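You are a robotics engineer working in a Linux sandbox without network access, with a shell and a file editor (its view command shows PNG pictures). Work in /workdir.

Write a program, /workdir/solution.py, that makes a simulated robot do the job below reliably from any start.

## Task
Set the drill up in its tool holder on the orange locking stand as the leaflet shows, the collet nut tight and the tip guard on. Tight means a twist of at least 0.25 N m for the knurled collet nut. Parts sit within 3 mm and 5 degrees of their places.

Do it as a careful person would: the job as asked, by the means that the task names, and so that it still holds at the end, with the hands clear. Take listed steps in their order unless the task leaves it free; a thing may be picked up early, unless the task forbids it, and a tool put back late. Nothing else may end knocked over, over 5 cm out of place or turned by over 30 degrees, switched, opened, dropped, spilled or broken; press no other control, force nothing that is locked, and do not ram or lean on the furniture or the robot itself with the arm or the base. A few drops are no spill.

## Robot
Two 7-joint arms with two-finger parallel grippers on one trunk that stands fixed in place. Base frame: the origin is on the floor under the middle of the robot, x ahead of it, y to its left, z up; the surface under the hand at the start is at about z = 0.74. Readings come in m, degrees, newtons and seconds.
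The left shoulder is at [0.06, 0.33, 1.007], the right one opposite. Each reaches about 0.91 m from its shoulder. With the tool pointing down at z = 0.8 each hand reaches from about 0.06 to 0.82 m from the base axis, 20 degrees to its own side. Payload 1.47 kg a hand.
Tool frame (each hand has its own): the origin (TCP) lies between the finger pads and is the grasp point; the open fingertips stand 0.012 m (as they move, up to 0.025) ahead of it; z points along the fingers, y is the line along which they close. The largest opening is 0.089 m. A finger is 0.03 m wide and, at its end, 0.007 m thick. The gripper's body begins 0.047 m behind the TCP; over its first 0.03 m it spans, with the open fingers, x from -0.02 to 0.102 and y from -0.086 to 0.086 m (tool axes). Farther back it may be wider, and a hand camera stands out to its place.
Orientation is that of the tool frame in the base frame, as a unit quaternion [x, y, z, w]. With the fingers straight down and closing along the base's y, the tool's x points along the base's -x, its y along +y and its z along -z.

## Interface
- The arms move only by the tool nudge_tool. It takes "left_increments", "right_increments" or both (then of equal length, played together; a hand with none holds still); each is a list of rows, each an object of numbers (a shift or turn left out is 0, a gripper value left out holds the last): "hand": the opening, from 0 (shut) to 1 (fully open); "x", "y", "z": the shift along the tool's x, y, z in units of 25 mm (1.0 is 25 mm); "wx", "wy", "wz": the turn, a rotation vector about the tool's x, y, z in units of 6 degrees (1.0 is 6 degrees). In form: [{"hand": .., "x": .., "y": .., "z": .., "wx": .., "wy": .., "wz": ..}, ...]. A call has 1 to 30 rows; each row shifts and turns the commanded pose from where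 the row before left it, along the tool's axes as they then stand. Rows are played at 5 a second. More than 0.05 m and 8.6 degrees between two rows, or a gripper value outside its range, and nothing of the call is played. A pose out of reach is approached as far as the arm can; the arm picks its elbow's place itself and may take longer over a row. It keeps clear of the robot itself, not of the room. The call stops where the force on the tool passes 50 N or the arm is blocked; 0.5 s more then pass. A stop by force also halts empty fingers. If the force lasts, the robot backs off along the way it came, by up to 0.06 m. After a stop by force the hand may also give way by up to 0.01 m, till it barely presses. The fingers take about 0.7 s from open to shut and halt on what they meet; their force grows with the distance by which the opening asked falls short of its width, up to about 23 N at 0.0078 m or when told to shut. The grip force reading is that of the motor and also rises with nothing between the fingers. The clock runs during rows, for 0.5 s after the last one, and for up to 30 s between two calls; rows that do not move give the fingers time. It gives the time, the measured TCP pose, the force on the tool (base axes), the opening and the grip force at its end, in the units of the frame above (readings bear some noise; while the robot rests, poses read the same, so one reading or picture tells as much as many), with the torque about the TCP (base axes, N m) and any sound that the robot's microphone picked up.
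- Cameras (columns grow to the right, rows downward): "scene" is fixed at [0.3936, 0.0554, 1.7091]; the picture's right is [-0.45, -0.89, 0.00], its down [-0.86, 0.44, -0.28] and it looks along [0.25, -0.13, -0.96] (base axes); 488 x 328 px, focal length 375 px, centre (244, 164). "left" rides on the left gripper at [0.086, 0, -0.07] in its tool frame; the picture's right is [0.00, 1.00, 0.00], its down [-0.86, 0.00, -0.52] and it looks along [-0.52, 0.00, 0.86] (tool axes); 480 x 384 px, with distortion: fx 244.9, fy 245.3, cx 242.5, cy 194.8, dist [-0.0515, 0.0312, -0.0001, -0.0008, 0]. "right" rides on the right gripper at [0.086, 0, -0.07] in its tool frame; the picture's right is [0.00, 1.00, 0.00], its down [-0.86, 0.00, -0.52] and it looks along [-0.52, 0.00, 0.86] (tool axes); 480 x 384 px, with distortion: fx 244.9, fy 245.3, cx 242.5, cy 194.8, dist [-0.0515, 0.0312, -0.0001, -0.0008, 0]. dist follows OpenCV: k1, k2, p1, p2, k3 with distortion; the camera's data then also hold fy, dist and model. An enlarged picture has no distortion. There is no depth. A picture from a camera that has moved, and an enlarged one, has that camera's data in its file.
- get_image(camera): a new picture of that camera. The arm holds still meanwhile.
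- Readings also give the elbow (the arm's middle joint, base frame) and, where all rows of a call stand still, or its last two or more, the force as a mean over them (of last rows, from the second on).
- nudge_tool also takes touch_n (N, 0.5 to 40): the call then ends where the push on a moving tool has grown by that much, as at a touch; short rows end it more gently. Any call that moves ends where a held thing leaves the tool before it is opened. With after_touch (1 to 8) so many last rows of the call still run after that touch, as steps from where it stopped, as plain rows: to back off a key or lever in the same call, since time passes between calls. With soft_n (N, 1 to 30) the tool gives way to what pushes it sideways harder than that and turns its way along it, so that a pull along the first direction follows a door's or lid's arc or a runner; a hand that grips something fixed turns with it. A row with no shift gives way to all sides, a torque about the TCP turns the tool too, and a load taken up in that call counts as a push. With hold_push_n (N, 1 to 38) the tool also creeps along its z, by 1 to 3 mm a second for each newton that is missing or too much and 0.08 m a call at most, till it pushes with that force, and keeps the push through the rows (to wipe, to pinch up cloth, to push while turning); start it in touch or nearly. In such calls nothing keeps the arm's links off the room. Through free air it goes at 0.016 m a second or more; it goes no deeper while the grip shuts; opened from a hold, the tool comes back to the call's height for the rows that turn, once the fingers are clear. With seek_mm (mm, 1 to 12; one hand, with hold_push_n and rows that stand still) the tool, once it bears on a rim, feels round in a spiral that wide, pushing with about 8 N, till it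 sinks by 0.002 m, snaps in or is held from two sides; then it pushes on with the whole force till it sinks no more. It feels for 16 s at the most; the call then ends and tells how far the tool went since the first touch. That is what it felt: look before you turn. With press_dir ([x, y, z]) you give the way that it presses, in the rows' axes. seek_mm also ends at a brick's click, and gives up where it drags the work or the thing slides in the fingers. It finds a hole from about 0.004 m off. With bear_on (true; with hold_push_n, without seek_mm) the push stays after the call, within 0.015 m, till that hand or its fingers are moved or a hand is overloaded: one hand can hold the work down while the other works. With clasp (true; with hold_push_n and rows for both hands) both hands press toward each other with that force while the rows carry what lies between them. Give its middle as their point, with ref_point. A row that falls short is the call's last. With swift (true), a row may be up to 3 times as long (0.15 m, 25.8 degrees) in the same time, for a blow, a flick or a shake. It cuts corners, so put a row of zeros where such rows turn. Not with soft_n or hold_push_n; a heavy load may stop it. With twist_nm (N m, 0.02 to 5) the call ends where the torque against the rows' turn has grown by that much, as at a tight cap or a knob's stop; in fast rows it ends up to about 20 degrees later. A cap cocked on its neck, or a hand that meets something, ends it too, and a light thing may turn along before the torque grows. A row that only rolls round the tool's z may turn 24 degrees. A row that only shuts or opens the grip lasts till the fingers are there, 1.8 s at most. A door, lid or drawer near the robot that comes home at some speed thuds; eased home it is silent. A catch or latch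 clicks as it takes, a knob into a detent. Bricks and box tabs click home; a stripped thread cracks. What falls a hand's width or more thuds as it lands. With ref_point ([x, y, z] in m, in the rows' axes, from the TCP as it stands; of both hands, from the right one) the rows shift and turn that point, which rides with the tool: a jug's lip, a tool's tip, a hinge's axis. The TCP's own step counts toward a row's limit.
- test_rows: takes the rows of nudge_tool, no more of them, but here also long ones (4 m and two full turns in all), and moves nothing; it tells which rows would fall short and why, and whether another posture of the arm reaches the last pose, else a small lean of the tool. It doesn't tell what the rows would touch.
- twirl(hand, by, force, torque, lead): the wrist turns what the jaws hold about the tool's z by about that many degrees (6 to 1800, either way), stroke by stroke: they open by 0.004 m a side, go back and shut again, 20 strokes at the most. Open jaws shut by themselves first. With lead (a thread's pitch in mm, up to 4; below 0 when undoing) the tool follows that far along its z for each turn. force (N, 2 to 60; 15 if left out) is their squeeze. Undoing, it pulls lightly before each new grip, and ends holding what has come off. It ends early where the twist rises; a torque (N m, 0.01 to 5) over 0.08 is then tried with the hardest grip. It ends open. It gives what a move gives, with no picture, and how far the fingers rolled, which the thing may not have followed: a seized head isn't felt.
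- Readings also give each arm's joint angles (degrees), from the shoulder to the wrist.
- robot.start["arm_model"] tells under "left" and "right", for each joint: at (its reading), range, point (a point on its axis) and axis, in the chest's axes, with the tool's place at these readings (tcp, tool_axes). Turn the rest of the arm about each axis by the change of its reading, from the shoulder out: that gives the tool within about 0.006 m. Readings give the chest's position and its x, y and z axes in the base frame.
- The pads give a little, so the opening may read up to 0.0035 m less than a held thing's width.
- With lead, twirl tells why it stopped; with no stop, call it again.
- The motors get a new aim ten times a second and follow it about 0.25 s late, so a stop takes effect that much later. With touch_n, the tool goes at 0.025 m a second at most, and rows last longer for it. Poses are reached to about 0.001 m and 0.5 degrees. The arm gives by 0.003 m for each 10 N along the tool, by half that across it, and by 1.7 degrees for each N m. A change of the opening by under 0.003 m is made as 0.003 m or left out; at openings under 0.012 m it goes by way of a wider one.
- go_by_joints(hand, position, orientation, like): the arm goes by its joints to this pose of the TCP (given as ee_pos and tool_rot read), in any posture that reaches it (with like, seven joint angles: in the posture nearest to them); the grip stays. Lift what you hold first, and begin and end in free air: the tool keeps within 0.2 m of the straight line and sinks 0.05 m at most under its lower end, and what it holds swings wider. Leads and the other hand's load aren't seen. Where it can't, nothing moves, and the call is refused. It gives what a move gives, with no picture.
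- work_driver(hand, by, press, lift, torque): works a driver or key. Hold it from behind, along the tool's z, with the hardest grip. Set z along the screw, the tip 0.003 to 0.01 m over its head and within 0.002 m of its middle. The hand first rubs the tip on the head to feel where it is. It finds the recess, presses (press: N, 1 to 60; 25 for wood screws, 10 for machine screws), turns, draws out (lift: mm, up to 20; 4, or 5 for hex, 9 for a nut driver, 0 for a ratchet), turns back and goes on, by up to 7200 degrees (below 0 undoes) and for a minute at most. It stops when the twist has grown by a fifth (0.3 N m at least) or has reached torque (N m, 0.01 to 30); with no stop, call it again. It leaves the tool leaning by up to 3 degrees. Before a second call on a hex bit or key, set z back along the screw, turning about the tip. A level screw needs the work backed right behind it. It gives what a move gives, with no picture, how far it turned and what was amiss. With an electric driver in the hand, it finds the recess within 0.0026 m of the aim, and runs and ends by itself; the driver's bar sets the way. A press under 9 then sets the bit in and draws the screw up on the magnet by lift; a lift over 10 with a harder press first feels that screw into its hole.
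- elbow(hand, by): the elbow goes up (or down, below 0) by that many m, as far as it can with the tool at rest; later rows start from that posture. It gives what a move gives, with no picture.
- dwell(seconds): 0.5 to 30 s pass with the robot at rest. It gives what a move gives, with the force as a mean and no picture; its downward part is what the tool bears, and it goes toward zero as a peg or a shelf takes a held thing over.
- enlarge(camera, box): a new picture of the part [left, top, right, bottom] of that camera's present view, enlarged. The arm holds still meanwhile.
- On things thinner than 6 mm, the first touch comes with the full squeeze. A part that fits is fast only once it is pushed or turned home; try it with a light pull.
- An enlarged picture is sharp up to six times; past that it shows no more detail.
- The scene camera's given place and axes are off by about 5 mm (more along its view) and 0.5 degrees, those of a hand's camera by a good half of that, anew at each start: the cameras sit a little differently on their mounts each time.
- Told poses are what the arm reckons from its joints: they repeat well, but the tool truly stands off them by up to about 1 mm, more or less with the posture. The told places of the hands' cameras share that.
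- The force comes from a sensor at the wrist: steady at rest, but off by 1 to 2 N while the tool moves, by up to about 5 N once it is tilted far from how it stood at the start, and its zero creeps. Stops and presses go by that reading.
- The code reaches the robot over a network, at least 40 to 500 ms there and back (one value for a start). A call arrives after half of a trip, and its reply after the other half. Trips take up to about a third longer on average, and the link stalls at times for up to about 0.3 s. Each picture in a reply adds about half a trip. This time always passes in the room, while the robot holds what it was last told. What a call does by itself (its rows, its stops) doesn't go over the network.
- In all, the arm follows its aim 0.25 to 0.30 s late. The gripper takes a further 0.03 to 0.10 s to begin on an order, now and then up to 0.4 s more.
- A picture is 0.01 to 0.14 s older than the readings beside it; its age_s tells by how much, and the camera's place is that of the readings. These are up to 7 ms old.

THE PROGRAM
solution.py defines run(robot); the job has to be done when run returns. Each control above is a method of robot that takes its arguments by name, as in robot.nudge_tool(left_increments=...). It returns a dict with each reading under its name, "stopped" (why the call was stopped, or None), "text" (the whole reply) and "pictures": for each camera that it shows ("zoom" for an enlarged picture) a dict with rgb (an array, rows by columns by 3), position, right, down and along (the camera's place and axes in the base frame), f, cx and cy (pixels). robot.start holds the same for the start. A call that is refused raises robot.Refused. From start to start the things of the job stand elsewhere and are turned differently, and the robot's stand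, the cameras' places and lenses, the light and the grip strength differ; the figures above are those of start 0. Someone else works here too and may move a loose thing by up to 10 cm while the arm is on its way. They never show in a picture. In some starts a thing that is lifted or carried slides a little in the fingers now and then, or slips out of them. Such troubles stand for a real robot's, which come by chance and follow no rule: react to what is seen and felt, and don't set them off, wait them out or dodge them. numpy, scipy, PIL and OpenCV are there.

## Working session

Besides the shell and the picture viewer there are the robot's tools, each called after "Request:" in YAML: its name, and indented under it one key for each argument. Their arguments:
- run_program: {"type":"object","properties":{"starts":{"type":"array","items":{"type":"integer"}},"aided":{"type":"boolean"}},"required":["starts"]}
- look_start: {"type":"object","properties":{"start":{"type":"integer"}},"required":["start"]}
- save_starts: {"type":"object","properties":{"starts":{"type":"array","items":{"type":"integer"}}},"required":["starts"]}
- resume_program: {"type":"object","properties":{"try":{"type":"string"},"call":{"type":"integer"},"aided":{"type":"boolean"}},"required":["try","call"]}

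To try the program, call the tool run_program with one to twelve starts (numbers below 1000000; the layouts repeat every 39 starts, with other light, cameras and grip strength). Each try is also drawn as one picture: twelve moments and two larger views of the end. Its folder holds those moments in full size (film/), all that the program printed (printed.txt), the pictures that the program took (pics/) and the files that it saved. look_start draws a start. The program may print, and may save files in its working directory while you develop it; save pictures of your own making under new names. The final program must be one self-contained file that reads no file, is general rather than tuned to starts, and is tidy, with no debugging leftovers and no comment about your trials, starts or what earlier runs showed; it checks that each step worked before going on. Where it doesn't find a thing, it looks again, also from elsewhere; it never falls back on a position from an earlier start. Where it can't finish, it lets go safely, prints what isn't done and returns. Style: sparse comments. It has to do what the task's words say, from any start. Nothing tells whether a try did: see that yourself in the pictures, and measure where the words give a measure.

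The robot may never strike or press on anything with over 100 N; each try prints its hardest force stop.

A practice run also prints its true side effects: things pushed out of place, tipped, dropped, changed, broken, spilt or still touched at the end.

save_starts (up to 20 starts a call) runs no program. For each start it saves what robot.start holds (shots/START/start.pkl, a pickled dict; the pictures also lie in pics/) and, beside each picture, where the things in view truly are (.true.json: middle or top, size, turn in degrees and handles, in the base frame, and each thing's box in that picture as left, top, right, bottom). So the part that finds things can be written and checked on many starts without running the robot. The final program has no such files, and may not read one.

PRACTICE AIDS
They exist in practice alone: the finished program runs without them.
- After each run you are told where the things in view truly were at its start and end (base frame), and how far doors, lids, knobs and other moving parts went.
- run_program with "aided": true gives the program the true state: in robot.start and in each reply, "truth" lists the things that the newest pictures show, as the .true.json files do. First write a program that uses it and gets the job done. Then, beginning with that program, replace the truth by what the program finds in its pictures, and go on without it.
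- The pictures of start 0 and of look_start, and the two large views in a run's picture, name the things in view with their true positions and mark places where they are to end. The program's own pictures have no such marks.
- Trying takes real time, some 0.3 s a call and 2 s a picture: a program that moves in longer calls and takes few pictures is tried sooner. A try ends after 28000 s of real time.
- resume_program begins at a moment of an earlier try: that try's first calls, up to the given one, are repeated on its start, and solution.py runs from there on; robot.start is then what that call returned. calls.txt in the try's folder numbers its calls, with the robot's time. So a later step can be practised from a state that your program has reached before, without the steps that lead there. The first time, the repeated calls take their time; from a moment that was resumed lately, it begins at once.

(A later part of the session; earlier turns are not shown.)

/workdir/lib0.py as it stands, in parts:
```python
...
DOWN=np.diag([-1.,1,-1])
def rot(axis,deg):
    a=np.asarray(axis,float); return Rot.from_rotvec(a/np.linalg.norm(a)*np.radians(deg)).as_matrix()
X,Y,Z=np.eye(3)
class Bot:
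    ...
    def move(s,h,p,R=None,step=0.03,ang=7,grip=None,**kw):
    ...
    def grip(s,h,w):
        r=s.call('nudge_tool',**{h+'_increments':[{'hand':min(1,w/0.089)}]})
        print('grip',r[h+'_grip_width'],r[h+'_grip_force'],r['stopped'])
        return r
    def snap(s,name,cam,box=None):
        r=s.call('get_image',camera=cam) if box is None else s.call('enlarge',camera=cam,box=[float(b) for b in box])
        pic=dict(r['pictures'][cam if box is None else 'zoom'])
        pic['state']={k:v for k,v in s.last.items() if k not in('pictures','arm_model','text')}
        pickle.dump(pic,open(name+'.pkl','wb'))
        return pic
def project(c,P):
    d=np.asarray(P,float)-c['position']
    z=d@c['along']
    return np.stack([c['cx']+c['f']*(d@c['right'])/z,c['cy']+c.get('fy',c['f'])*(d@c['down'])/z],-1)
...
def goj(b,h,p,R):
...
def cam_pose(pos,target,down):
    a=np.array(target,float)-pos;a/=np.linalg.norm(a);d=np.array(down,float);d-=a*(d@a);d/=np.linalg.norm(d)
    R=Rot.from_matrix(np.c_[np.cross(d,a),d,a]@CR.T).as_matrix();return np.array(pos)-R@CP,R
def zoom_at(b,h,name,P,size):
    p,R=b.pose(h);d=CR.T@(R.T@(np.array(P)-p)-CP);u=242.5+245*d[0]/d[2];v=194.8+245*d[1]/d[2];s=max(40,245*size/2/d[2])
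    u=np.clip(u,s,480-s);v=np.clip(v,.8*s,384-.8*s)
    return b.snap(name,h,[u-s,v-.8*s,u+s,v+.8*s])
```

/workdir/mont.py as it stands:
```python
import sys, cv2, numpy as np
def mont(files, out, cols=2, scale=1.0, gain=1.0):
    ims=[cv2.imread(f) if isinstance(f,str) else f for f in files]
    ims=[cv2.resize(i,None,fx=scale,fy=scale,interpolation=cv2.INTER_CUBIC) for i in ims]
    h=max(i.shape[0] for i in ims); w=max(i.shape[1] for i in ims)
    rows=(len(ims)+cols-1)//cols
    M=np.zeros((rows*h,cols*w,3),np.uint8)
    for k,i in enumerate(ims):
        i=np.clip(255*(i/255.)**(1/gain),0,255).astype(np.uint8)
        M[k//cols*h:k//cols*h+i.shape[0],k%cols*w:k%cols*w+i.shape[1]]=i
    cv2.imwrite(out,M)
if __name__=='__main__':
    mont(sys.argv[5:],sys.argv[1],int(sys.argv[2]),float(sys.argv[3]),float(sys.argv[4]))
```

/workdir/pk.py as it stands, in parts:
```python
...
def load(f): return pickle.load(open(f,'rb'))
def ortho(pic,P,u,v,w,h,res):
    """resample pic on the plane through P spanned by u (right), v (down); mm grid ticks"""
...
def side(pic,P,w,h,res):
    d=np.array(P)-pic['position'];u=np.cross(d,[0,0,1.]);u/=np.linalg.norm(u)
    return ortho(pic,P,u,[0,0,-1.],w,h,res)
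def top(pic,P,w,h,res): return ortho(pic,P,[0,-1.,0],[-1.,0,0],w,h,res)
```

View /workdir/v/a.png

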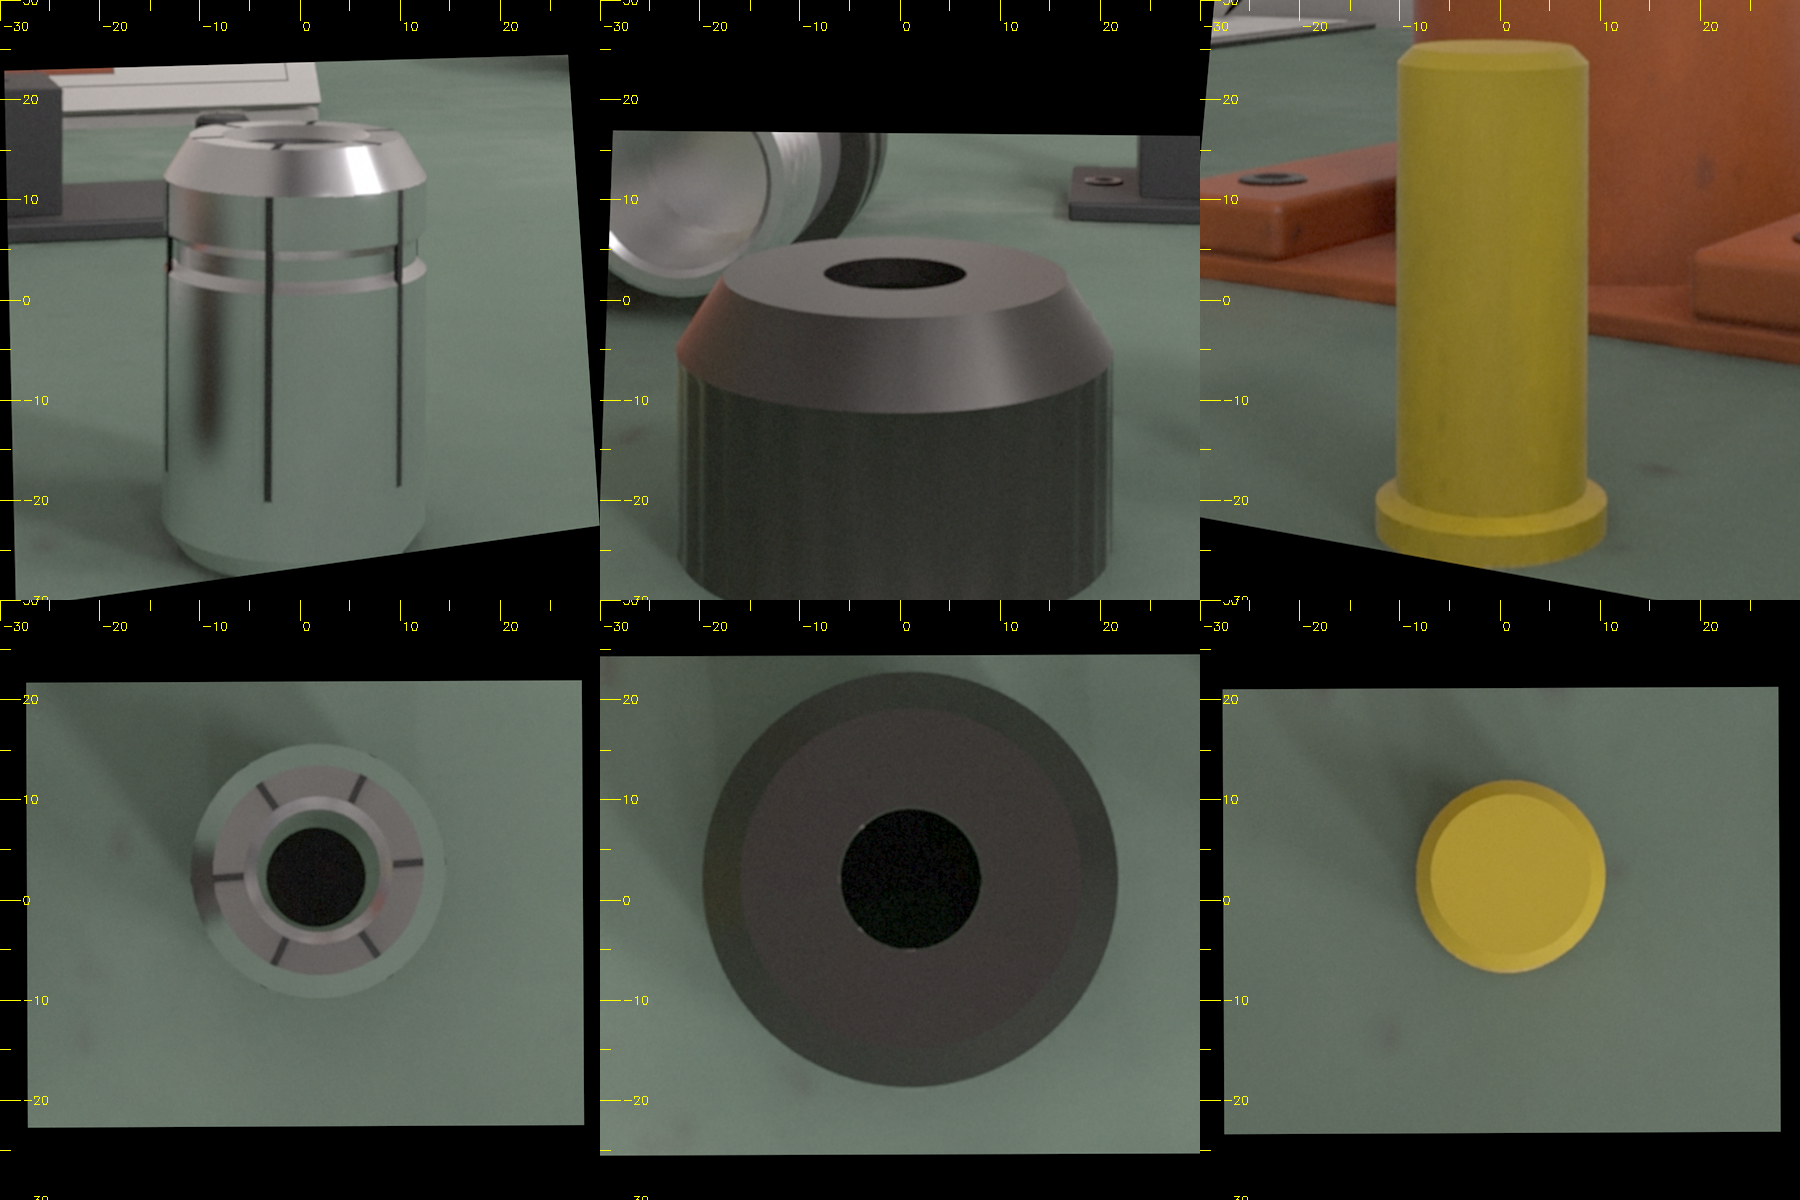

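View /workdir/v/b.png

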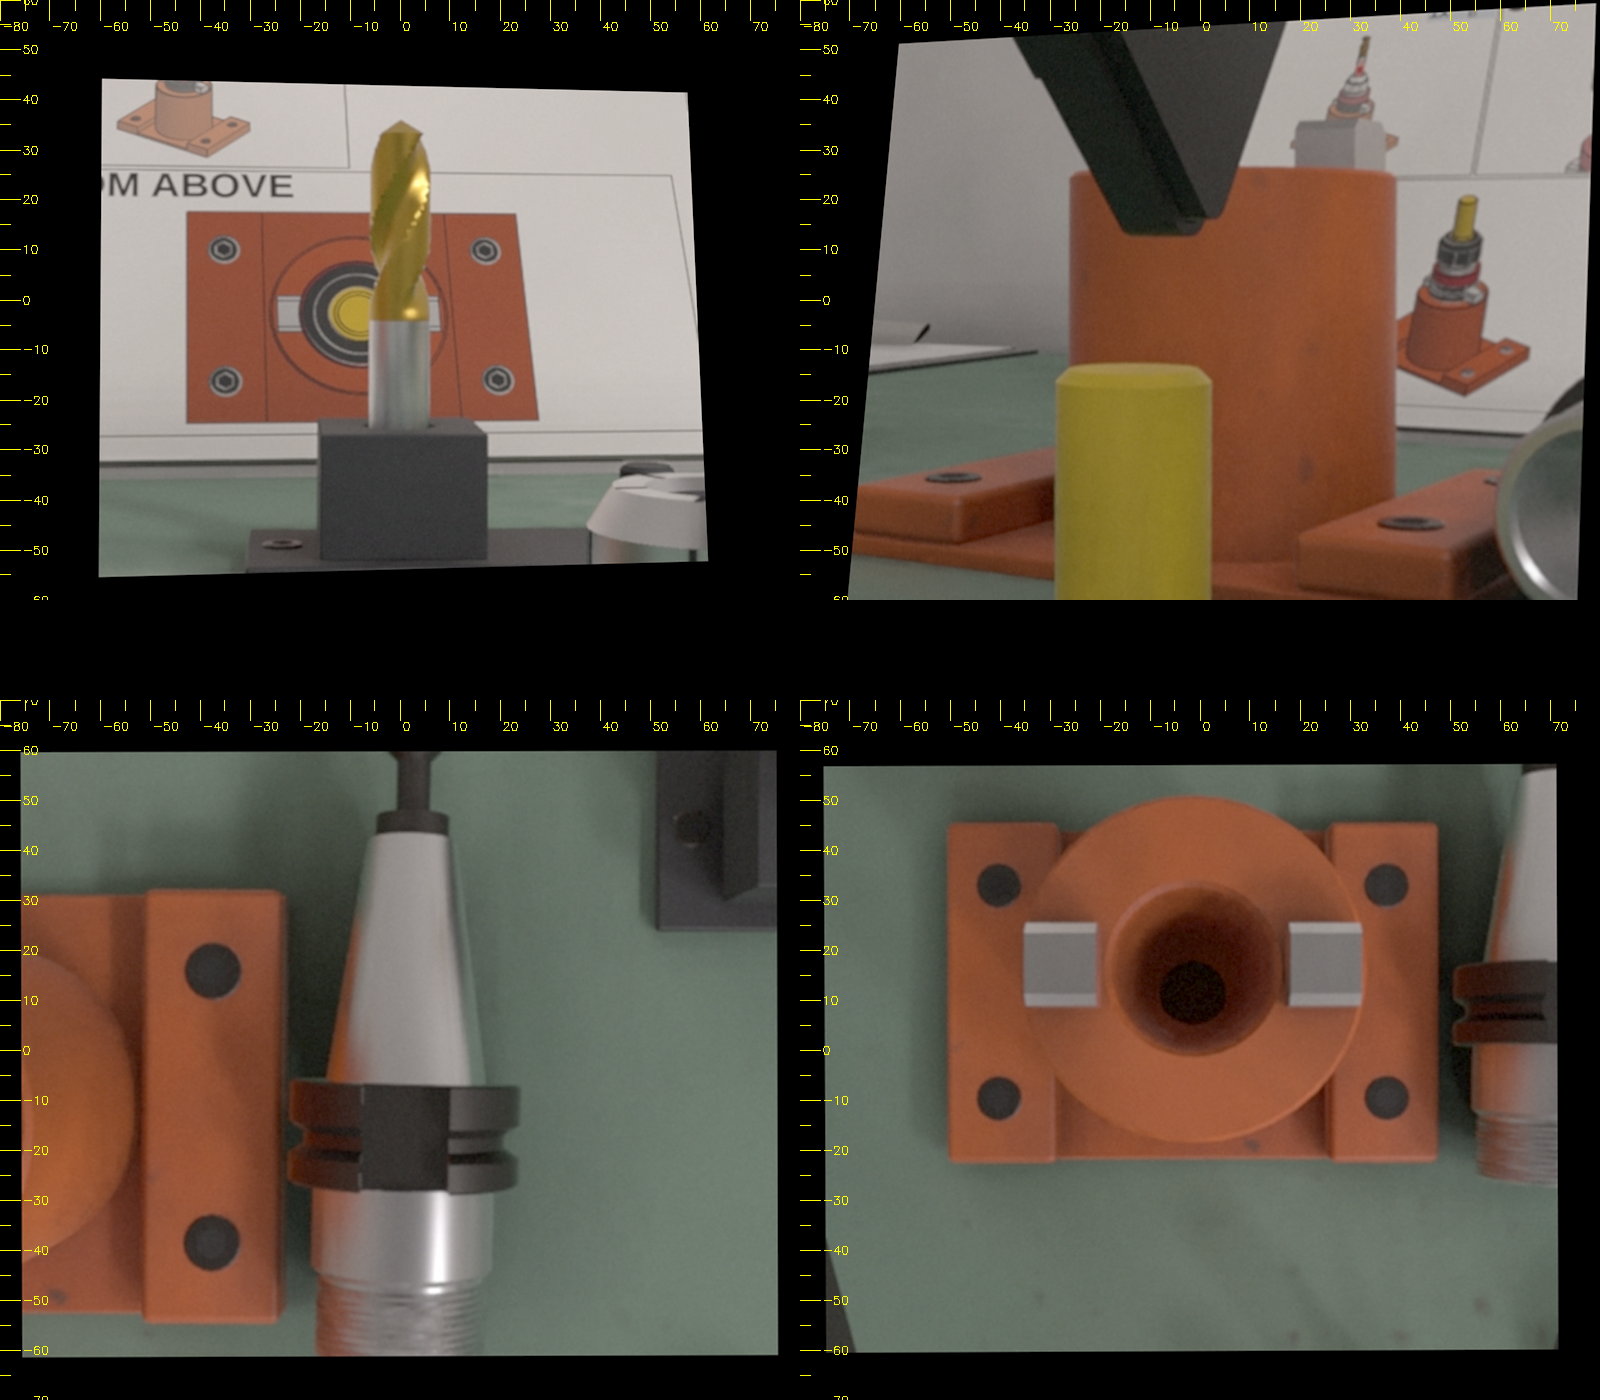

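```bash
cd /workdir; cat lib0.py > solution.py; cat >> solution.py <<'EOF'
def zs(b,name,P,size):
    c=b.r.start['pictures']['scene'];u,v=project(c,P);s=max(41,c['f']*size/2/np.linalg.norm(P-c['position']))
    return b.snap(name,'scene',[u-s,v-s*.672,u+s,v+s*.672])
def run(robot):
    b=Bot(robot)
    goj(b,'left',[0.40,0.40,1.05],rot(Z,60)@DOWN)
    c=robot.start['pictures']['scene']
    P=np.array([0.52,0.03,1.0]);d=P-c['position'];d/=np.linalg.norm(d)
    z=Y-d*(Y@d);z/=np.linalg.norm(z)
    R=np.c_[d,np.cross(z,d),z]
    goj(b,'right',P+.04*z,R)
    for w in (0.089,0.066,0.046,0.026,0.012,0):
        b.grip('right',w); zs(b,'g_front%d'%(w*1000),P,.26 if w>.06 else .2)
    b.grip('right',.046)
    R2=R@rot(Z,90)
    goj(b,'right',P+.04*z,R2); zs(b,'g_side',P,.3); zs(b,'g_side2',P,.15)
    goj(b,'right',P+.16*z,R2); zs(b,'g_side3',P,.55)
    goj(b,'right',P+.16*z,R); zs(b,'g_front3',P,.55)
    goj(b,'right',[0.45,-0.3,1.0],DOWN)
    for w in (0.089,0.056,0.046,0.026,0.012,0):
        b.grip('right',w); b.snap('own%d'%(w*1000),'right',[0,0,480,384])
    b.grip('right',.089)
    goj(b,'right',[0.35,-0.35,1.05],DOWN)
    p,R=cam_pose([0.42,0.15,0.81],[.68,.13,.77],Z)
    goj(b,'left',p+[0,0,.15],R); b.move('left',p,R)
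    b.snap('l_full','left',[0,0,480,384])
    for n,P,s in [('ring',[.788,.125,.746],.06),('blue',[.68,.225,.78],.16),('stand',[.68,.05,.785],.16)]:
        zoom_at(b,'left','s_'+n,P,s)
    b.move('left',p+[0,0,.2],R)
    for n,P,s,hh in [('ring',[.788,.125,.752],.07,.2),('blue',[.68,.225,.82],.14,.18)]:
        p,R=cam_pose(np.array(P)+[-.05*(n=='ring'),0,hh],P,-X)
        if goj(b,'left',p,R):
            zoom_at(b,'left','t_'+n,P,s)
    p,R=cam_pose([0.62,0.42,1.0],[.9,0.1,.85],Z)
    if goj(b,'left',p,R): b.snap('leaf','left',[0,0,480,384])
EOF
```

```text
(no output)
```

Request:
run_program:
  starts: [0]

```text
start 0: the program ran to its end; ended at 55 s after 50 calls; force stops 0; side effects: none; picture: runs/005_start0/film.png
truly, at the start (base frame, m): tool holder middle [0.694, -0.041, 0.762], turned 179.0 degrees; marking ring middle [0.788, 0.125, 0.746], turned -124.0 degrees; collet middle [0.566, -0.145, 0.76], turned 95.0 degrees; drill bit middle [0.74, -0.125, 0.786], turned 180.0 degrees; tip guard middle [0.559, -0.002, 0.764], turned -60.0 degrees; knurled collet nut middle [0.56, -0.081, 0.753], turned -148.0 degrees
truly, at the end (base frame, m): tool holder middle [0.694, -0.041, 0.762], turned 179.0 degrees; marking ring middle [0.788, 0.125, 0.746], turned -124.0 degrees; collet middle [0.566, -0.145, 0.76], turned 95.0 degrees; drill bit middle [0.74, -0.125, 0.786], turned 180.0 degrees; tip guard middle [0.559, -0.002, 0.764], turned -60.0 degrees; knurled collet nut middle [0.56, -0.081, 0.753], turned -148.0 degrees; clipboard middle [0.95, 0.51, 0.749], turned -84.0 degrees
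goj left [0.3996 0.4002 1.05  ] err [-0.4  0.2  0. ] 0.28 None [ -10.  -26.   -1.  128.   -1.   78. -131.] [-10.1, -25.7, -1.3, 127.9, -0.6, 77.9, -130.9] dt 2.2
goj right [0.5202 0.07   0.9984] err [-0.0474  0.0248 -0.2122] 0.23 None [  9.  20.  13. 117. 102.  71.  30.] [9.8, 20.2, 12.4, 117.5, 102.4, 70.7, 30.0] dt 4.1
grip 0.0888 0.1 None
grip 0.066 0.2 None
grip 0.0459 0.1 None
grip 0.0261 0.0 None
grip 0.012 0.0 None
grip 0.0 18.4 None
grip 0.0456 0.0 None
goj right [0.5201 0.0703 0.9984] err [-0.1474  0.3248 -0.2122] 0.23 None [  9.  20.  13. 117. 102.  71. 120.] [6.9, 20.5, 15.6, 117.4, 101.6, 69.8, 120.1] dt 2.5
goj right [0.5218 0.1898 0.9943] err [ 0.8105 -0.1006 -0.1487] 0.26 None [ 28.  30.   7. 103. 112.  62. 121.] [26.0, 30.0, 9.6, 103.1, 110.7, 61.0, 120.8] dt 1.4
goj right [0.5215 0.1894 0.9942] err [ 0.5105 -0.5006 -0.2487] 0.13 None [ 28.  30.   7. 103. 112.  62.  31.] [27.3, 29.7, 8.1, 103.3, 111.3, 61.3, 30.9] dt 2.7
goj right [ 0.4499 -0.3004  0.9998] err [-0.1 -0.4 -0.2] 0.28 None [  47.  -21.  -37.  128.  -13.   70. -164.] [45.0, -20.4, -36.0, 127.8, -12.4, 69.5, -164.7] dt 4.7
grip 0.0888 0.0 None
grip 0.0555 0.1 None
grip 0.0456 0.0 None
grip 0.0255 0.1 None
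grip 0.0117 0.0 None
grip 0.0 18.5 None
grip 0.0885 0.1 None
goj right [ 0.3502 -0.3504  1.0496] err [ 0.2 -0.4 -0.4] 0.34 None [-41. -43.  26. 135.  17.  85. 157.] [-41.2, -42.8, 25.8, 135.3, 17.5, 84.7, 157.0] dt 7.1
goj left [0.5285 0.1414 0.9815] err [-0.0025 -0.2537  0.0516] 0.30 None [  4. -12.  14. 142. -83.   8. -86.] [2.9, -12.0, 15.0, 141.5, -83.1, 8.3, -86.4] dt 2.5
move left [0.5282 0.1404 0.8314] err mm [-0.3025 -1.2537 -0.0484] deg 0.20 None F [0.4, 0.7, 0.6] q [4.7, 10.5, 18.7, 137.7, -134.5, 23.4, -33.3] t 45.4
move left [0.5278 0.1433 1.0308] err mm [-0.7025  1.6463 -0.6484] deg 0.48 None F [0.2, 0.7, -0.4] q [10.6, -18.0, 8.7, 143.1, -57.0, 10.7, -111.7] t 48.0
goj left [0.7263 0.1246 0.8422] err [-0.4251 -0.4     0.542 ] 0.32 None [ 47.  42. -32. 109.   3.  -7.  27.] [47.9, 42.5, -31.0, 108.4, 11.1, -7.2, 20.3] dt 3.5
goj left [0.6425 0.2249 0.8957] err [ 0.2001 -0.1     0.0129] 0.22 None [ 11.  14.  -2. 125. -23.  11.  31.] [11.3, 13.6, -2.0, 125.2, -23.3, 11.2, 30.9] dt 1.6
goj left [0.6934 0.3364 1.0011] err [ 0.3631 -0.1292  0.2497] 0.24 None [-12.  17.   2. 100.  44.  49.  96.] [-9.6, 16.9, 0.0, 100.0, 45.4, 49.7, 95.6] dt 2.3
```

```bash
cd /workdir; python3 - <<'EOF'
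from pk import *
from scipy.spatial.transform import Rotation as Rot
D='runs/005_start0/'
def tv(n,ax,w,h,res,zc):
    pic=load(D+n+'.pkl');s=pic['state'];p=np.array(s['right_ee_pos']);R=Rot.from_quat(s['right_tool_rot']).as_matrix()
    im=ortho(pic,p+R[:,2]*zc,R[:,2],-R[:,ax],w,h,res)
    for k in range(-30,31):
        x=int((k*.01+w/2)/res);y=int((k*.01+h/2)/res)
        ov=im.copy();cv2.line(ov,(x,0),(x,9999),(255,255,0),1);cv2.line(ov,(0,y),(9999,y),(255,255,0),1)
        im=cv2.addWeighted(im,.85 if k%5 else .6,ov,.15 if k%5 else .4,0)
    return im
mont([tv('g_front%d'%w,1,.16,.14,2.5e-4,-.04) for w in (89,66,46,26,12,0)],'v/a.png',3,1,1.3)
mont([tv('g_side',0,.30,.24,4e-4,-.05),tv('g_side2',0,.15,.12,2e-4,-.02),tv('g_side3',0,.45,.36,6e-4,-.15),tv('g_front3',1,.45,.36,6e-4,-.15)],'v/b.png',2,1,1.2)
EOF
```

```text
(no output)
```

View /workdir/v/a.png

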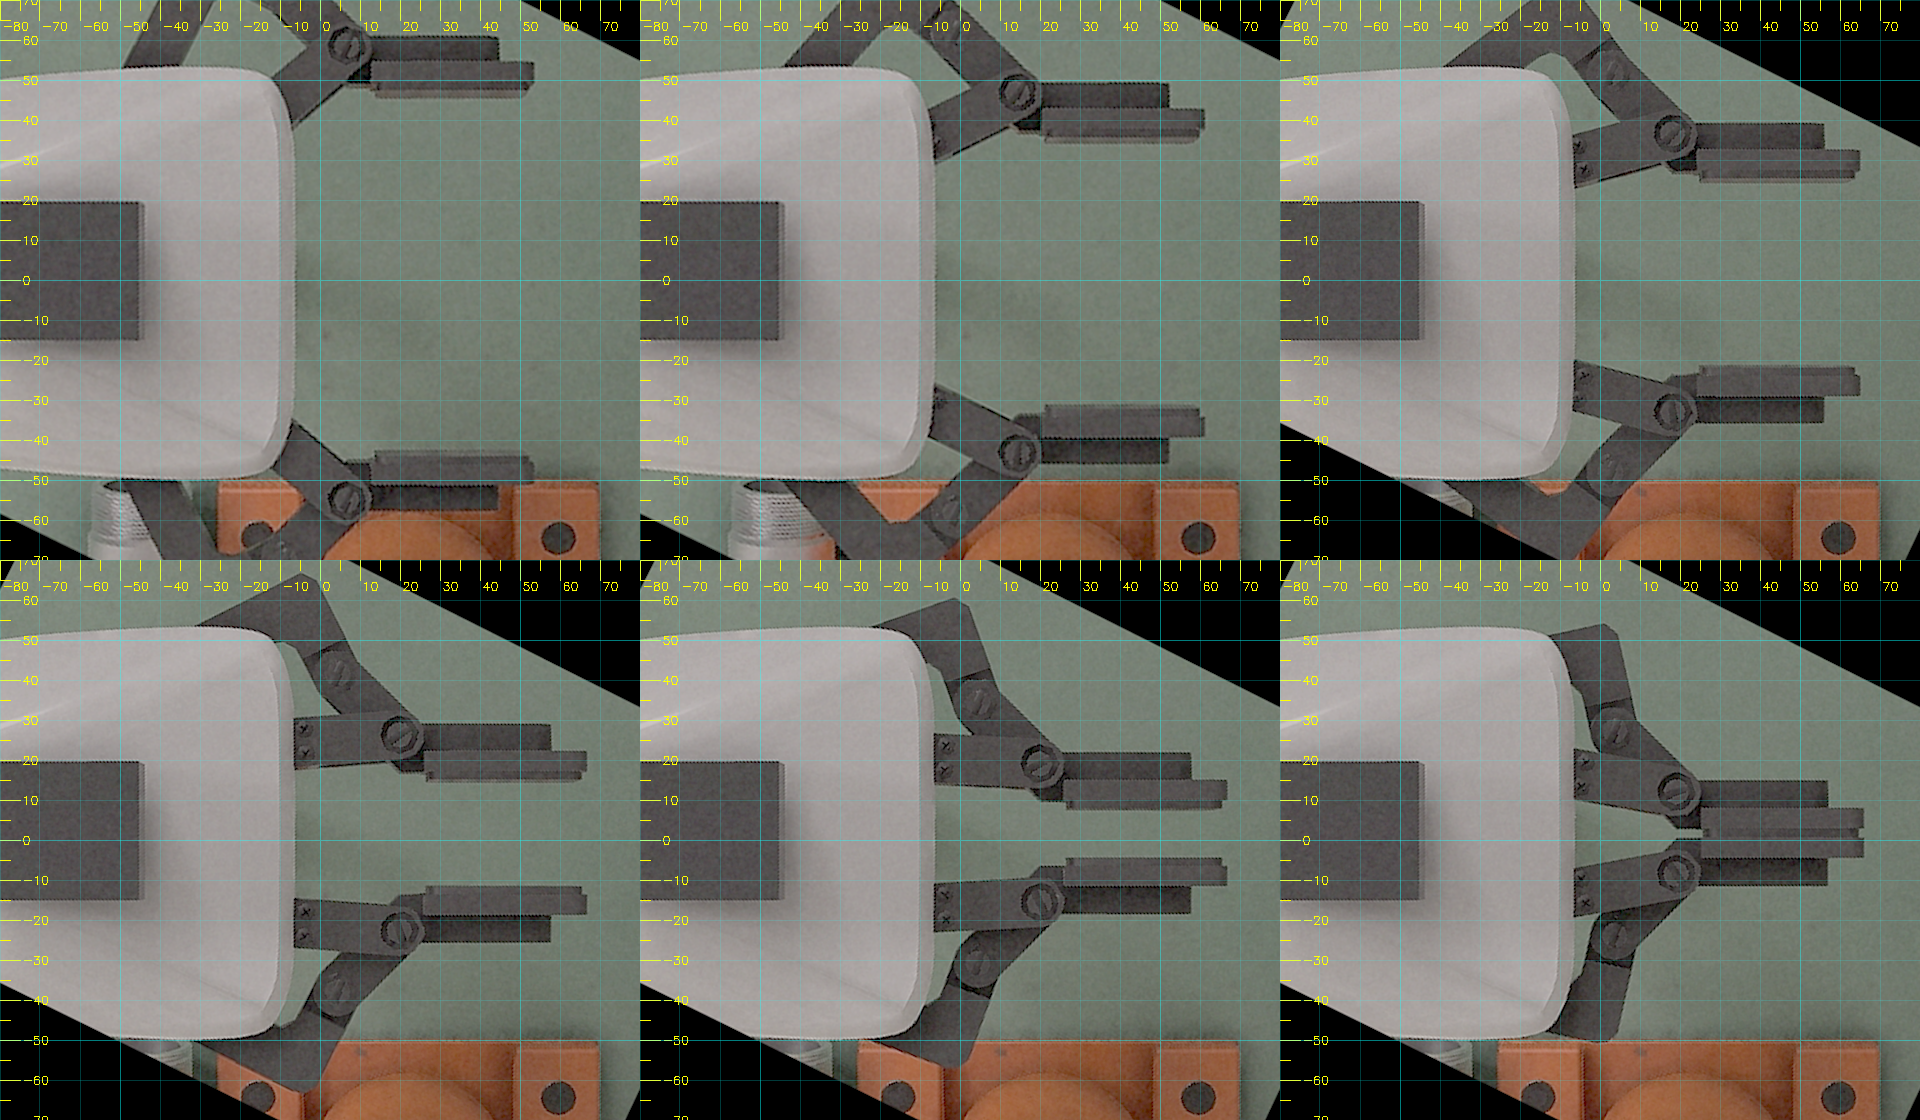

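View /workdir/v/b.png

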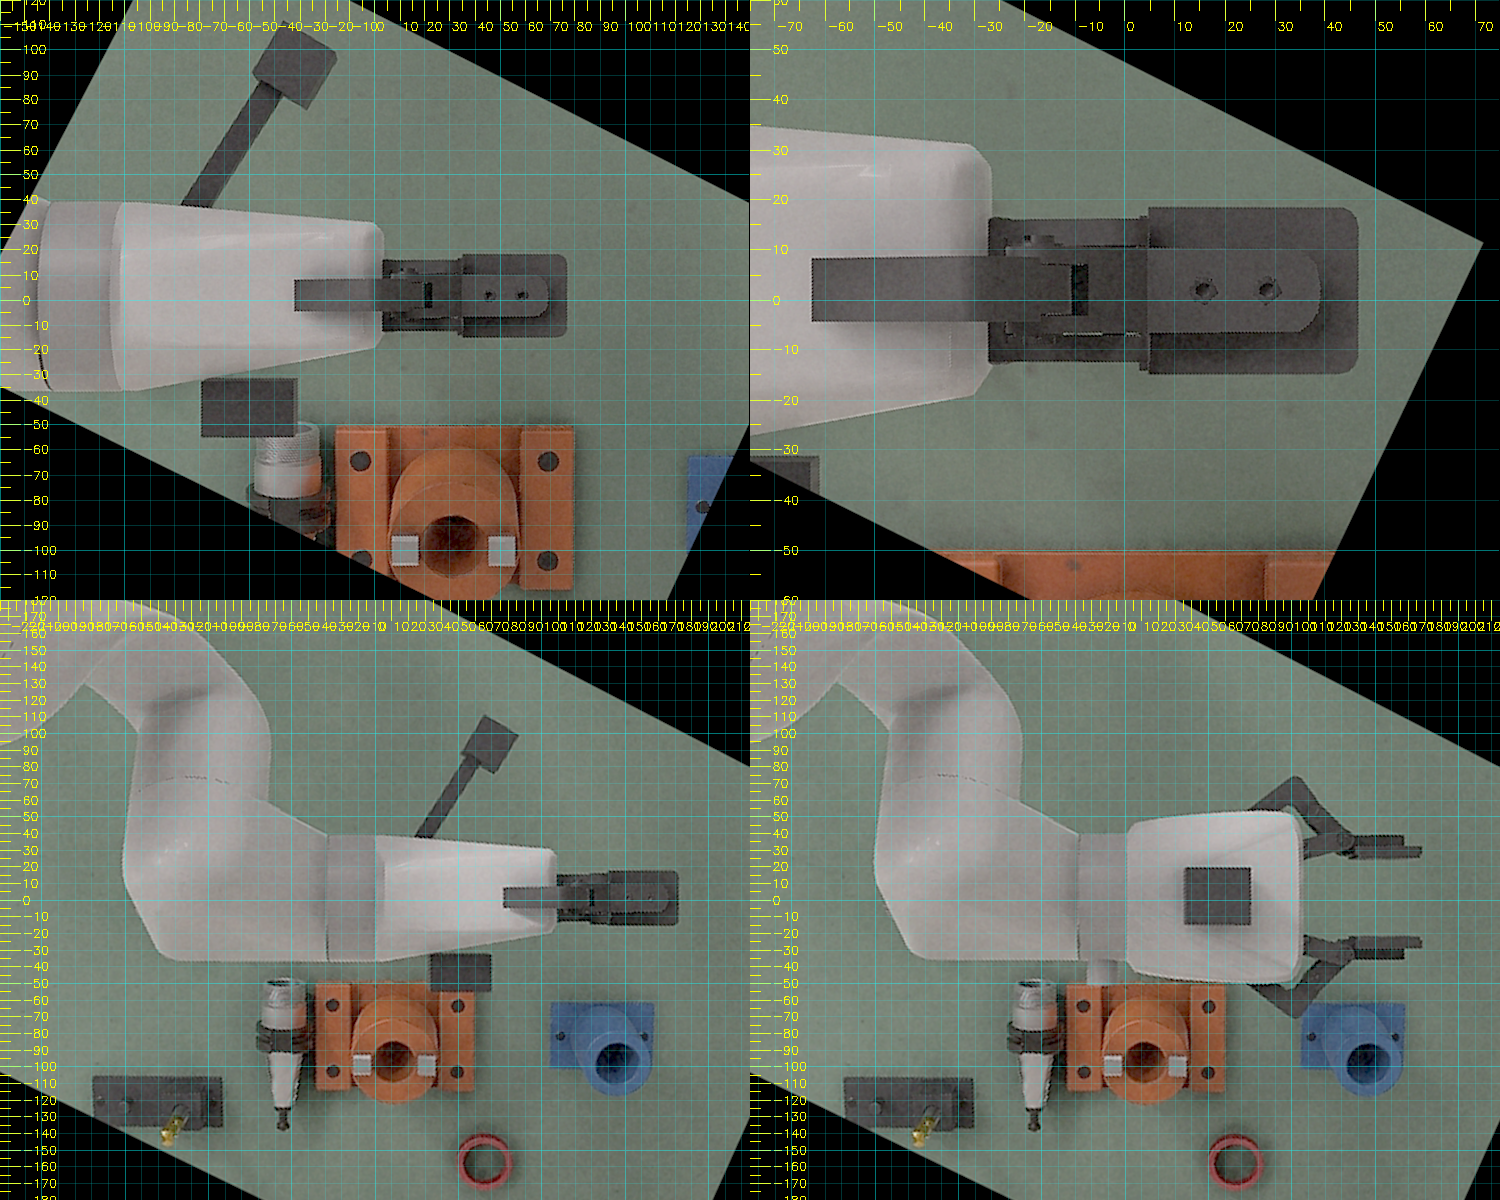

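```bash
cd /workdir; python3 - <<'EOF'
from pk import *
D='runs/005_start0/'
ims=[side(load(D+'s_ring.pkl'),[.788,.125,.746],.08,.06,1.5e-4),top(load(D+'t_ring.pkl'),[.788,.125,.752],.08,.06,1.5e-4),
 side(load(D+'s_blue.pkl'),[.68,.225,.78],.16,.12,3e-4),top(load(D+'t_blue.pkl'),[.68,.225,.745],.16,.12,3e-4),side(load(D+'s_stand.pkl'),[.68,.05,.78],.16,.12,3e-4),
 top(load('runs/004_start0/t_drill.pkl'),[.74,-.125,.745],.16,.12,3e-4)]
ims+=[load(D+n+'.pkl')['rgb'][...,::-1] for n in ('leaf','own56','own0')]
mont(ims,'v/a.png',3)
# table-plane views of the scene pictures
import glob
ims=[]
for s in range(20):
    st=load(f'shots/{s}/start.pkl');im=top(st['pictures']['scene'],[.72,0,.74],1.1,.75,2.5e-3).copy()
    ims.append(im)
mont(ims,'v/b.png',4)
EOF
```

```text
(no output)
```

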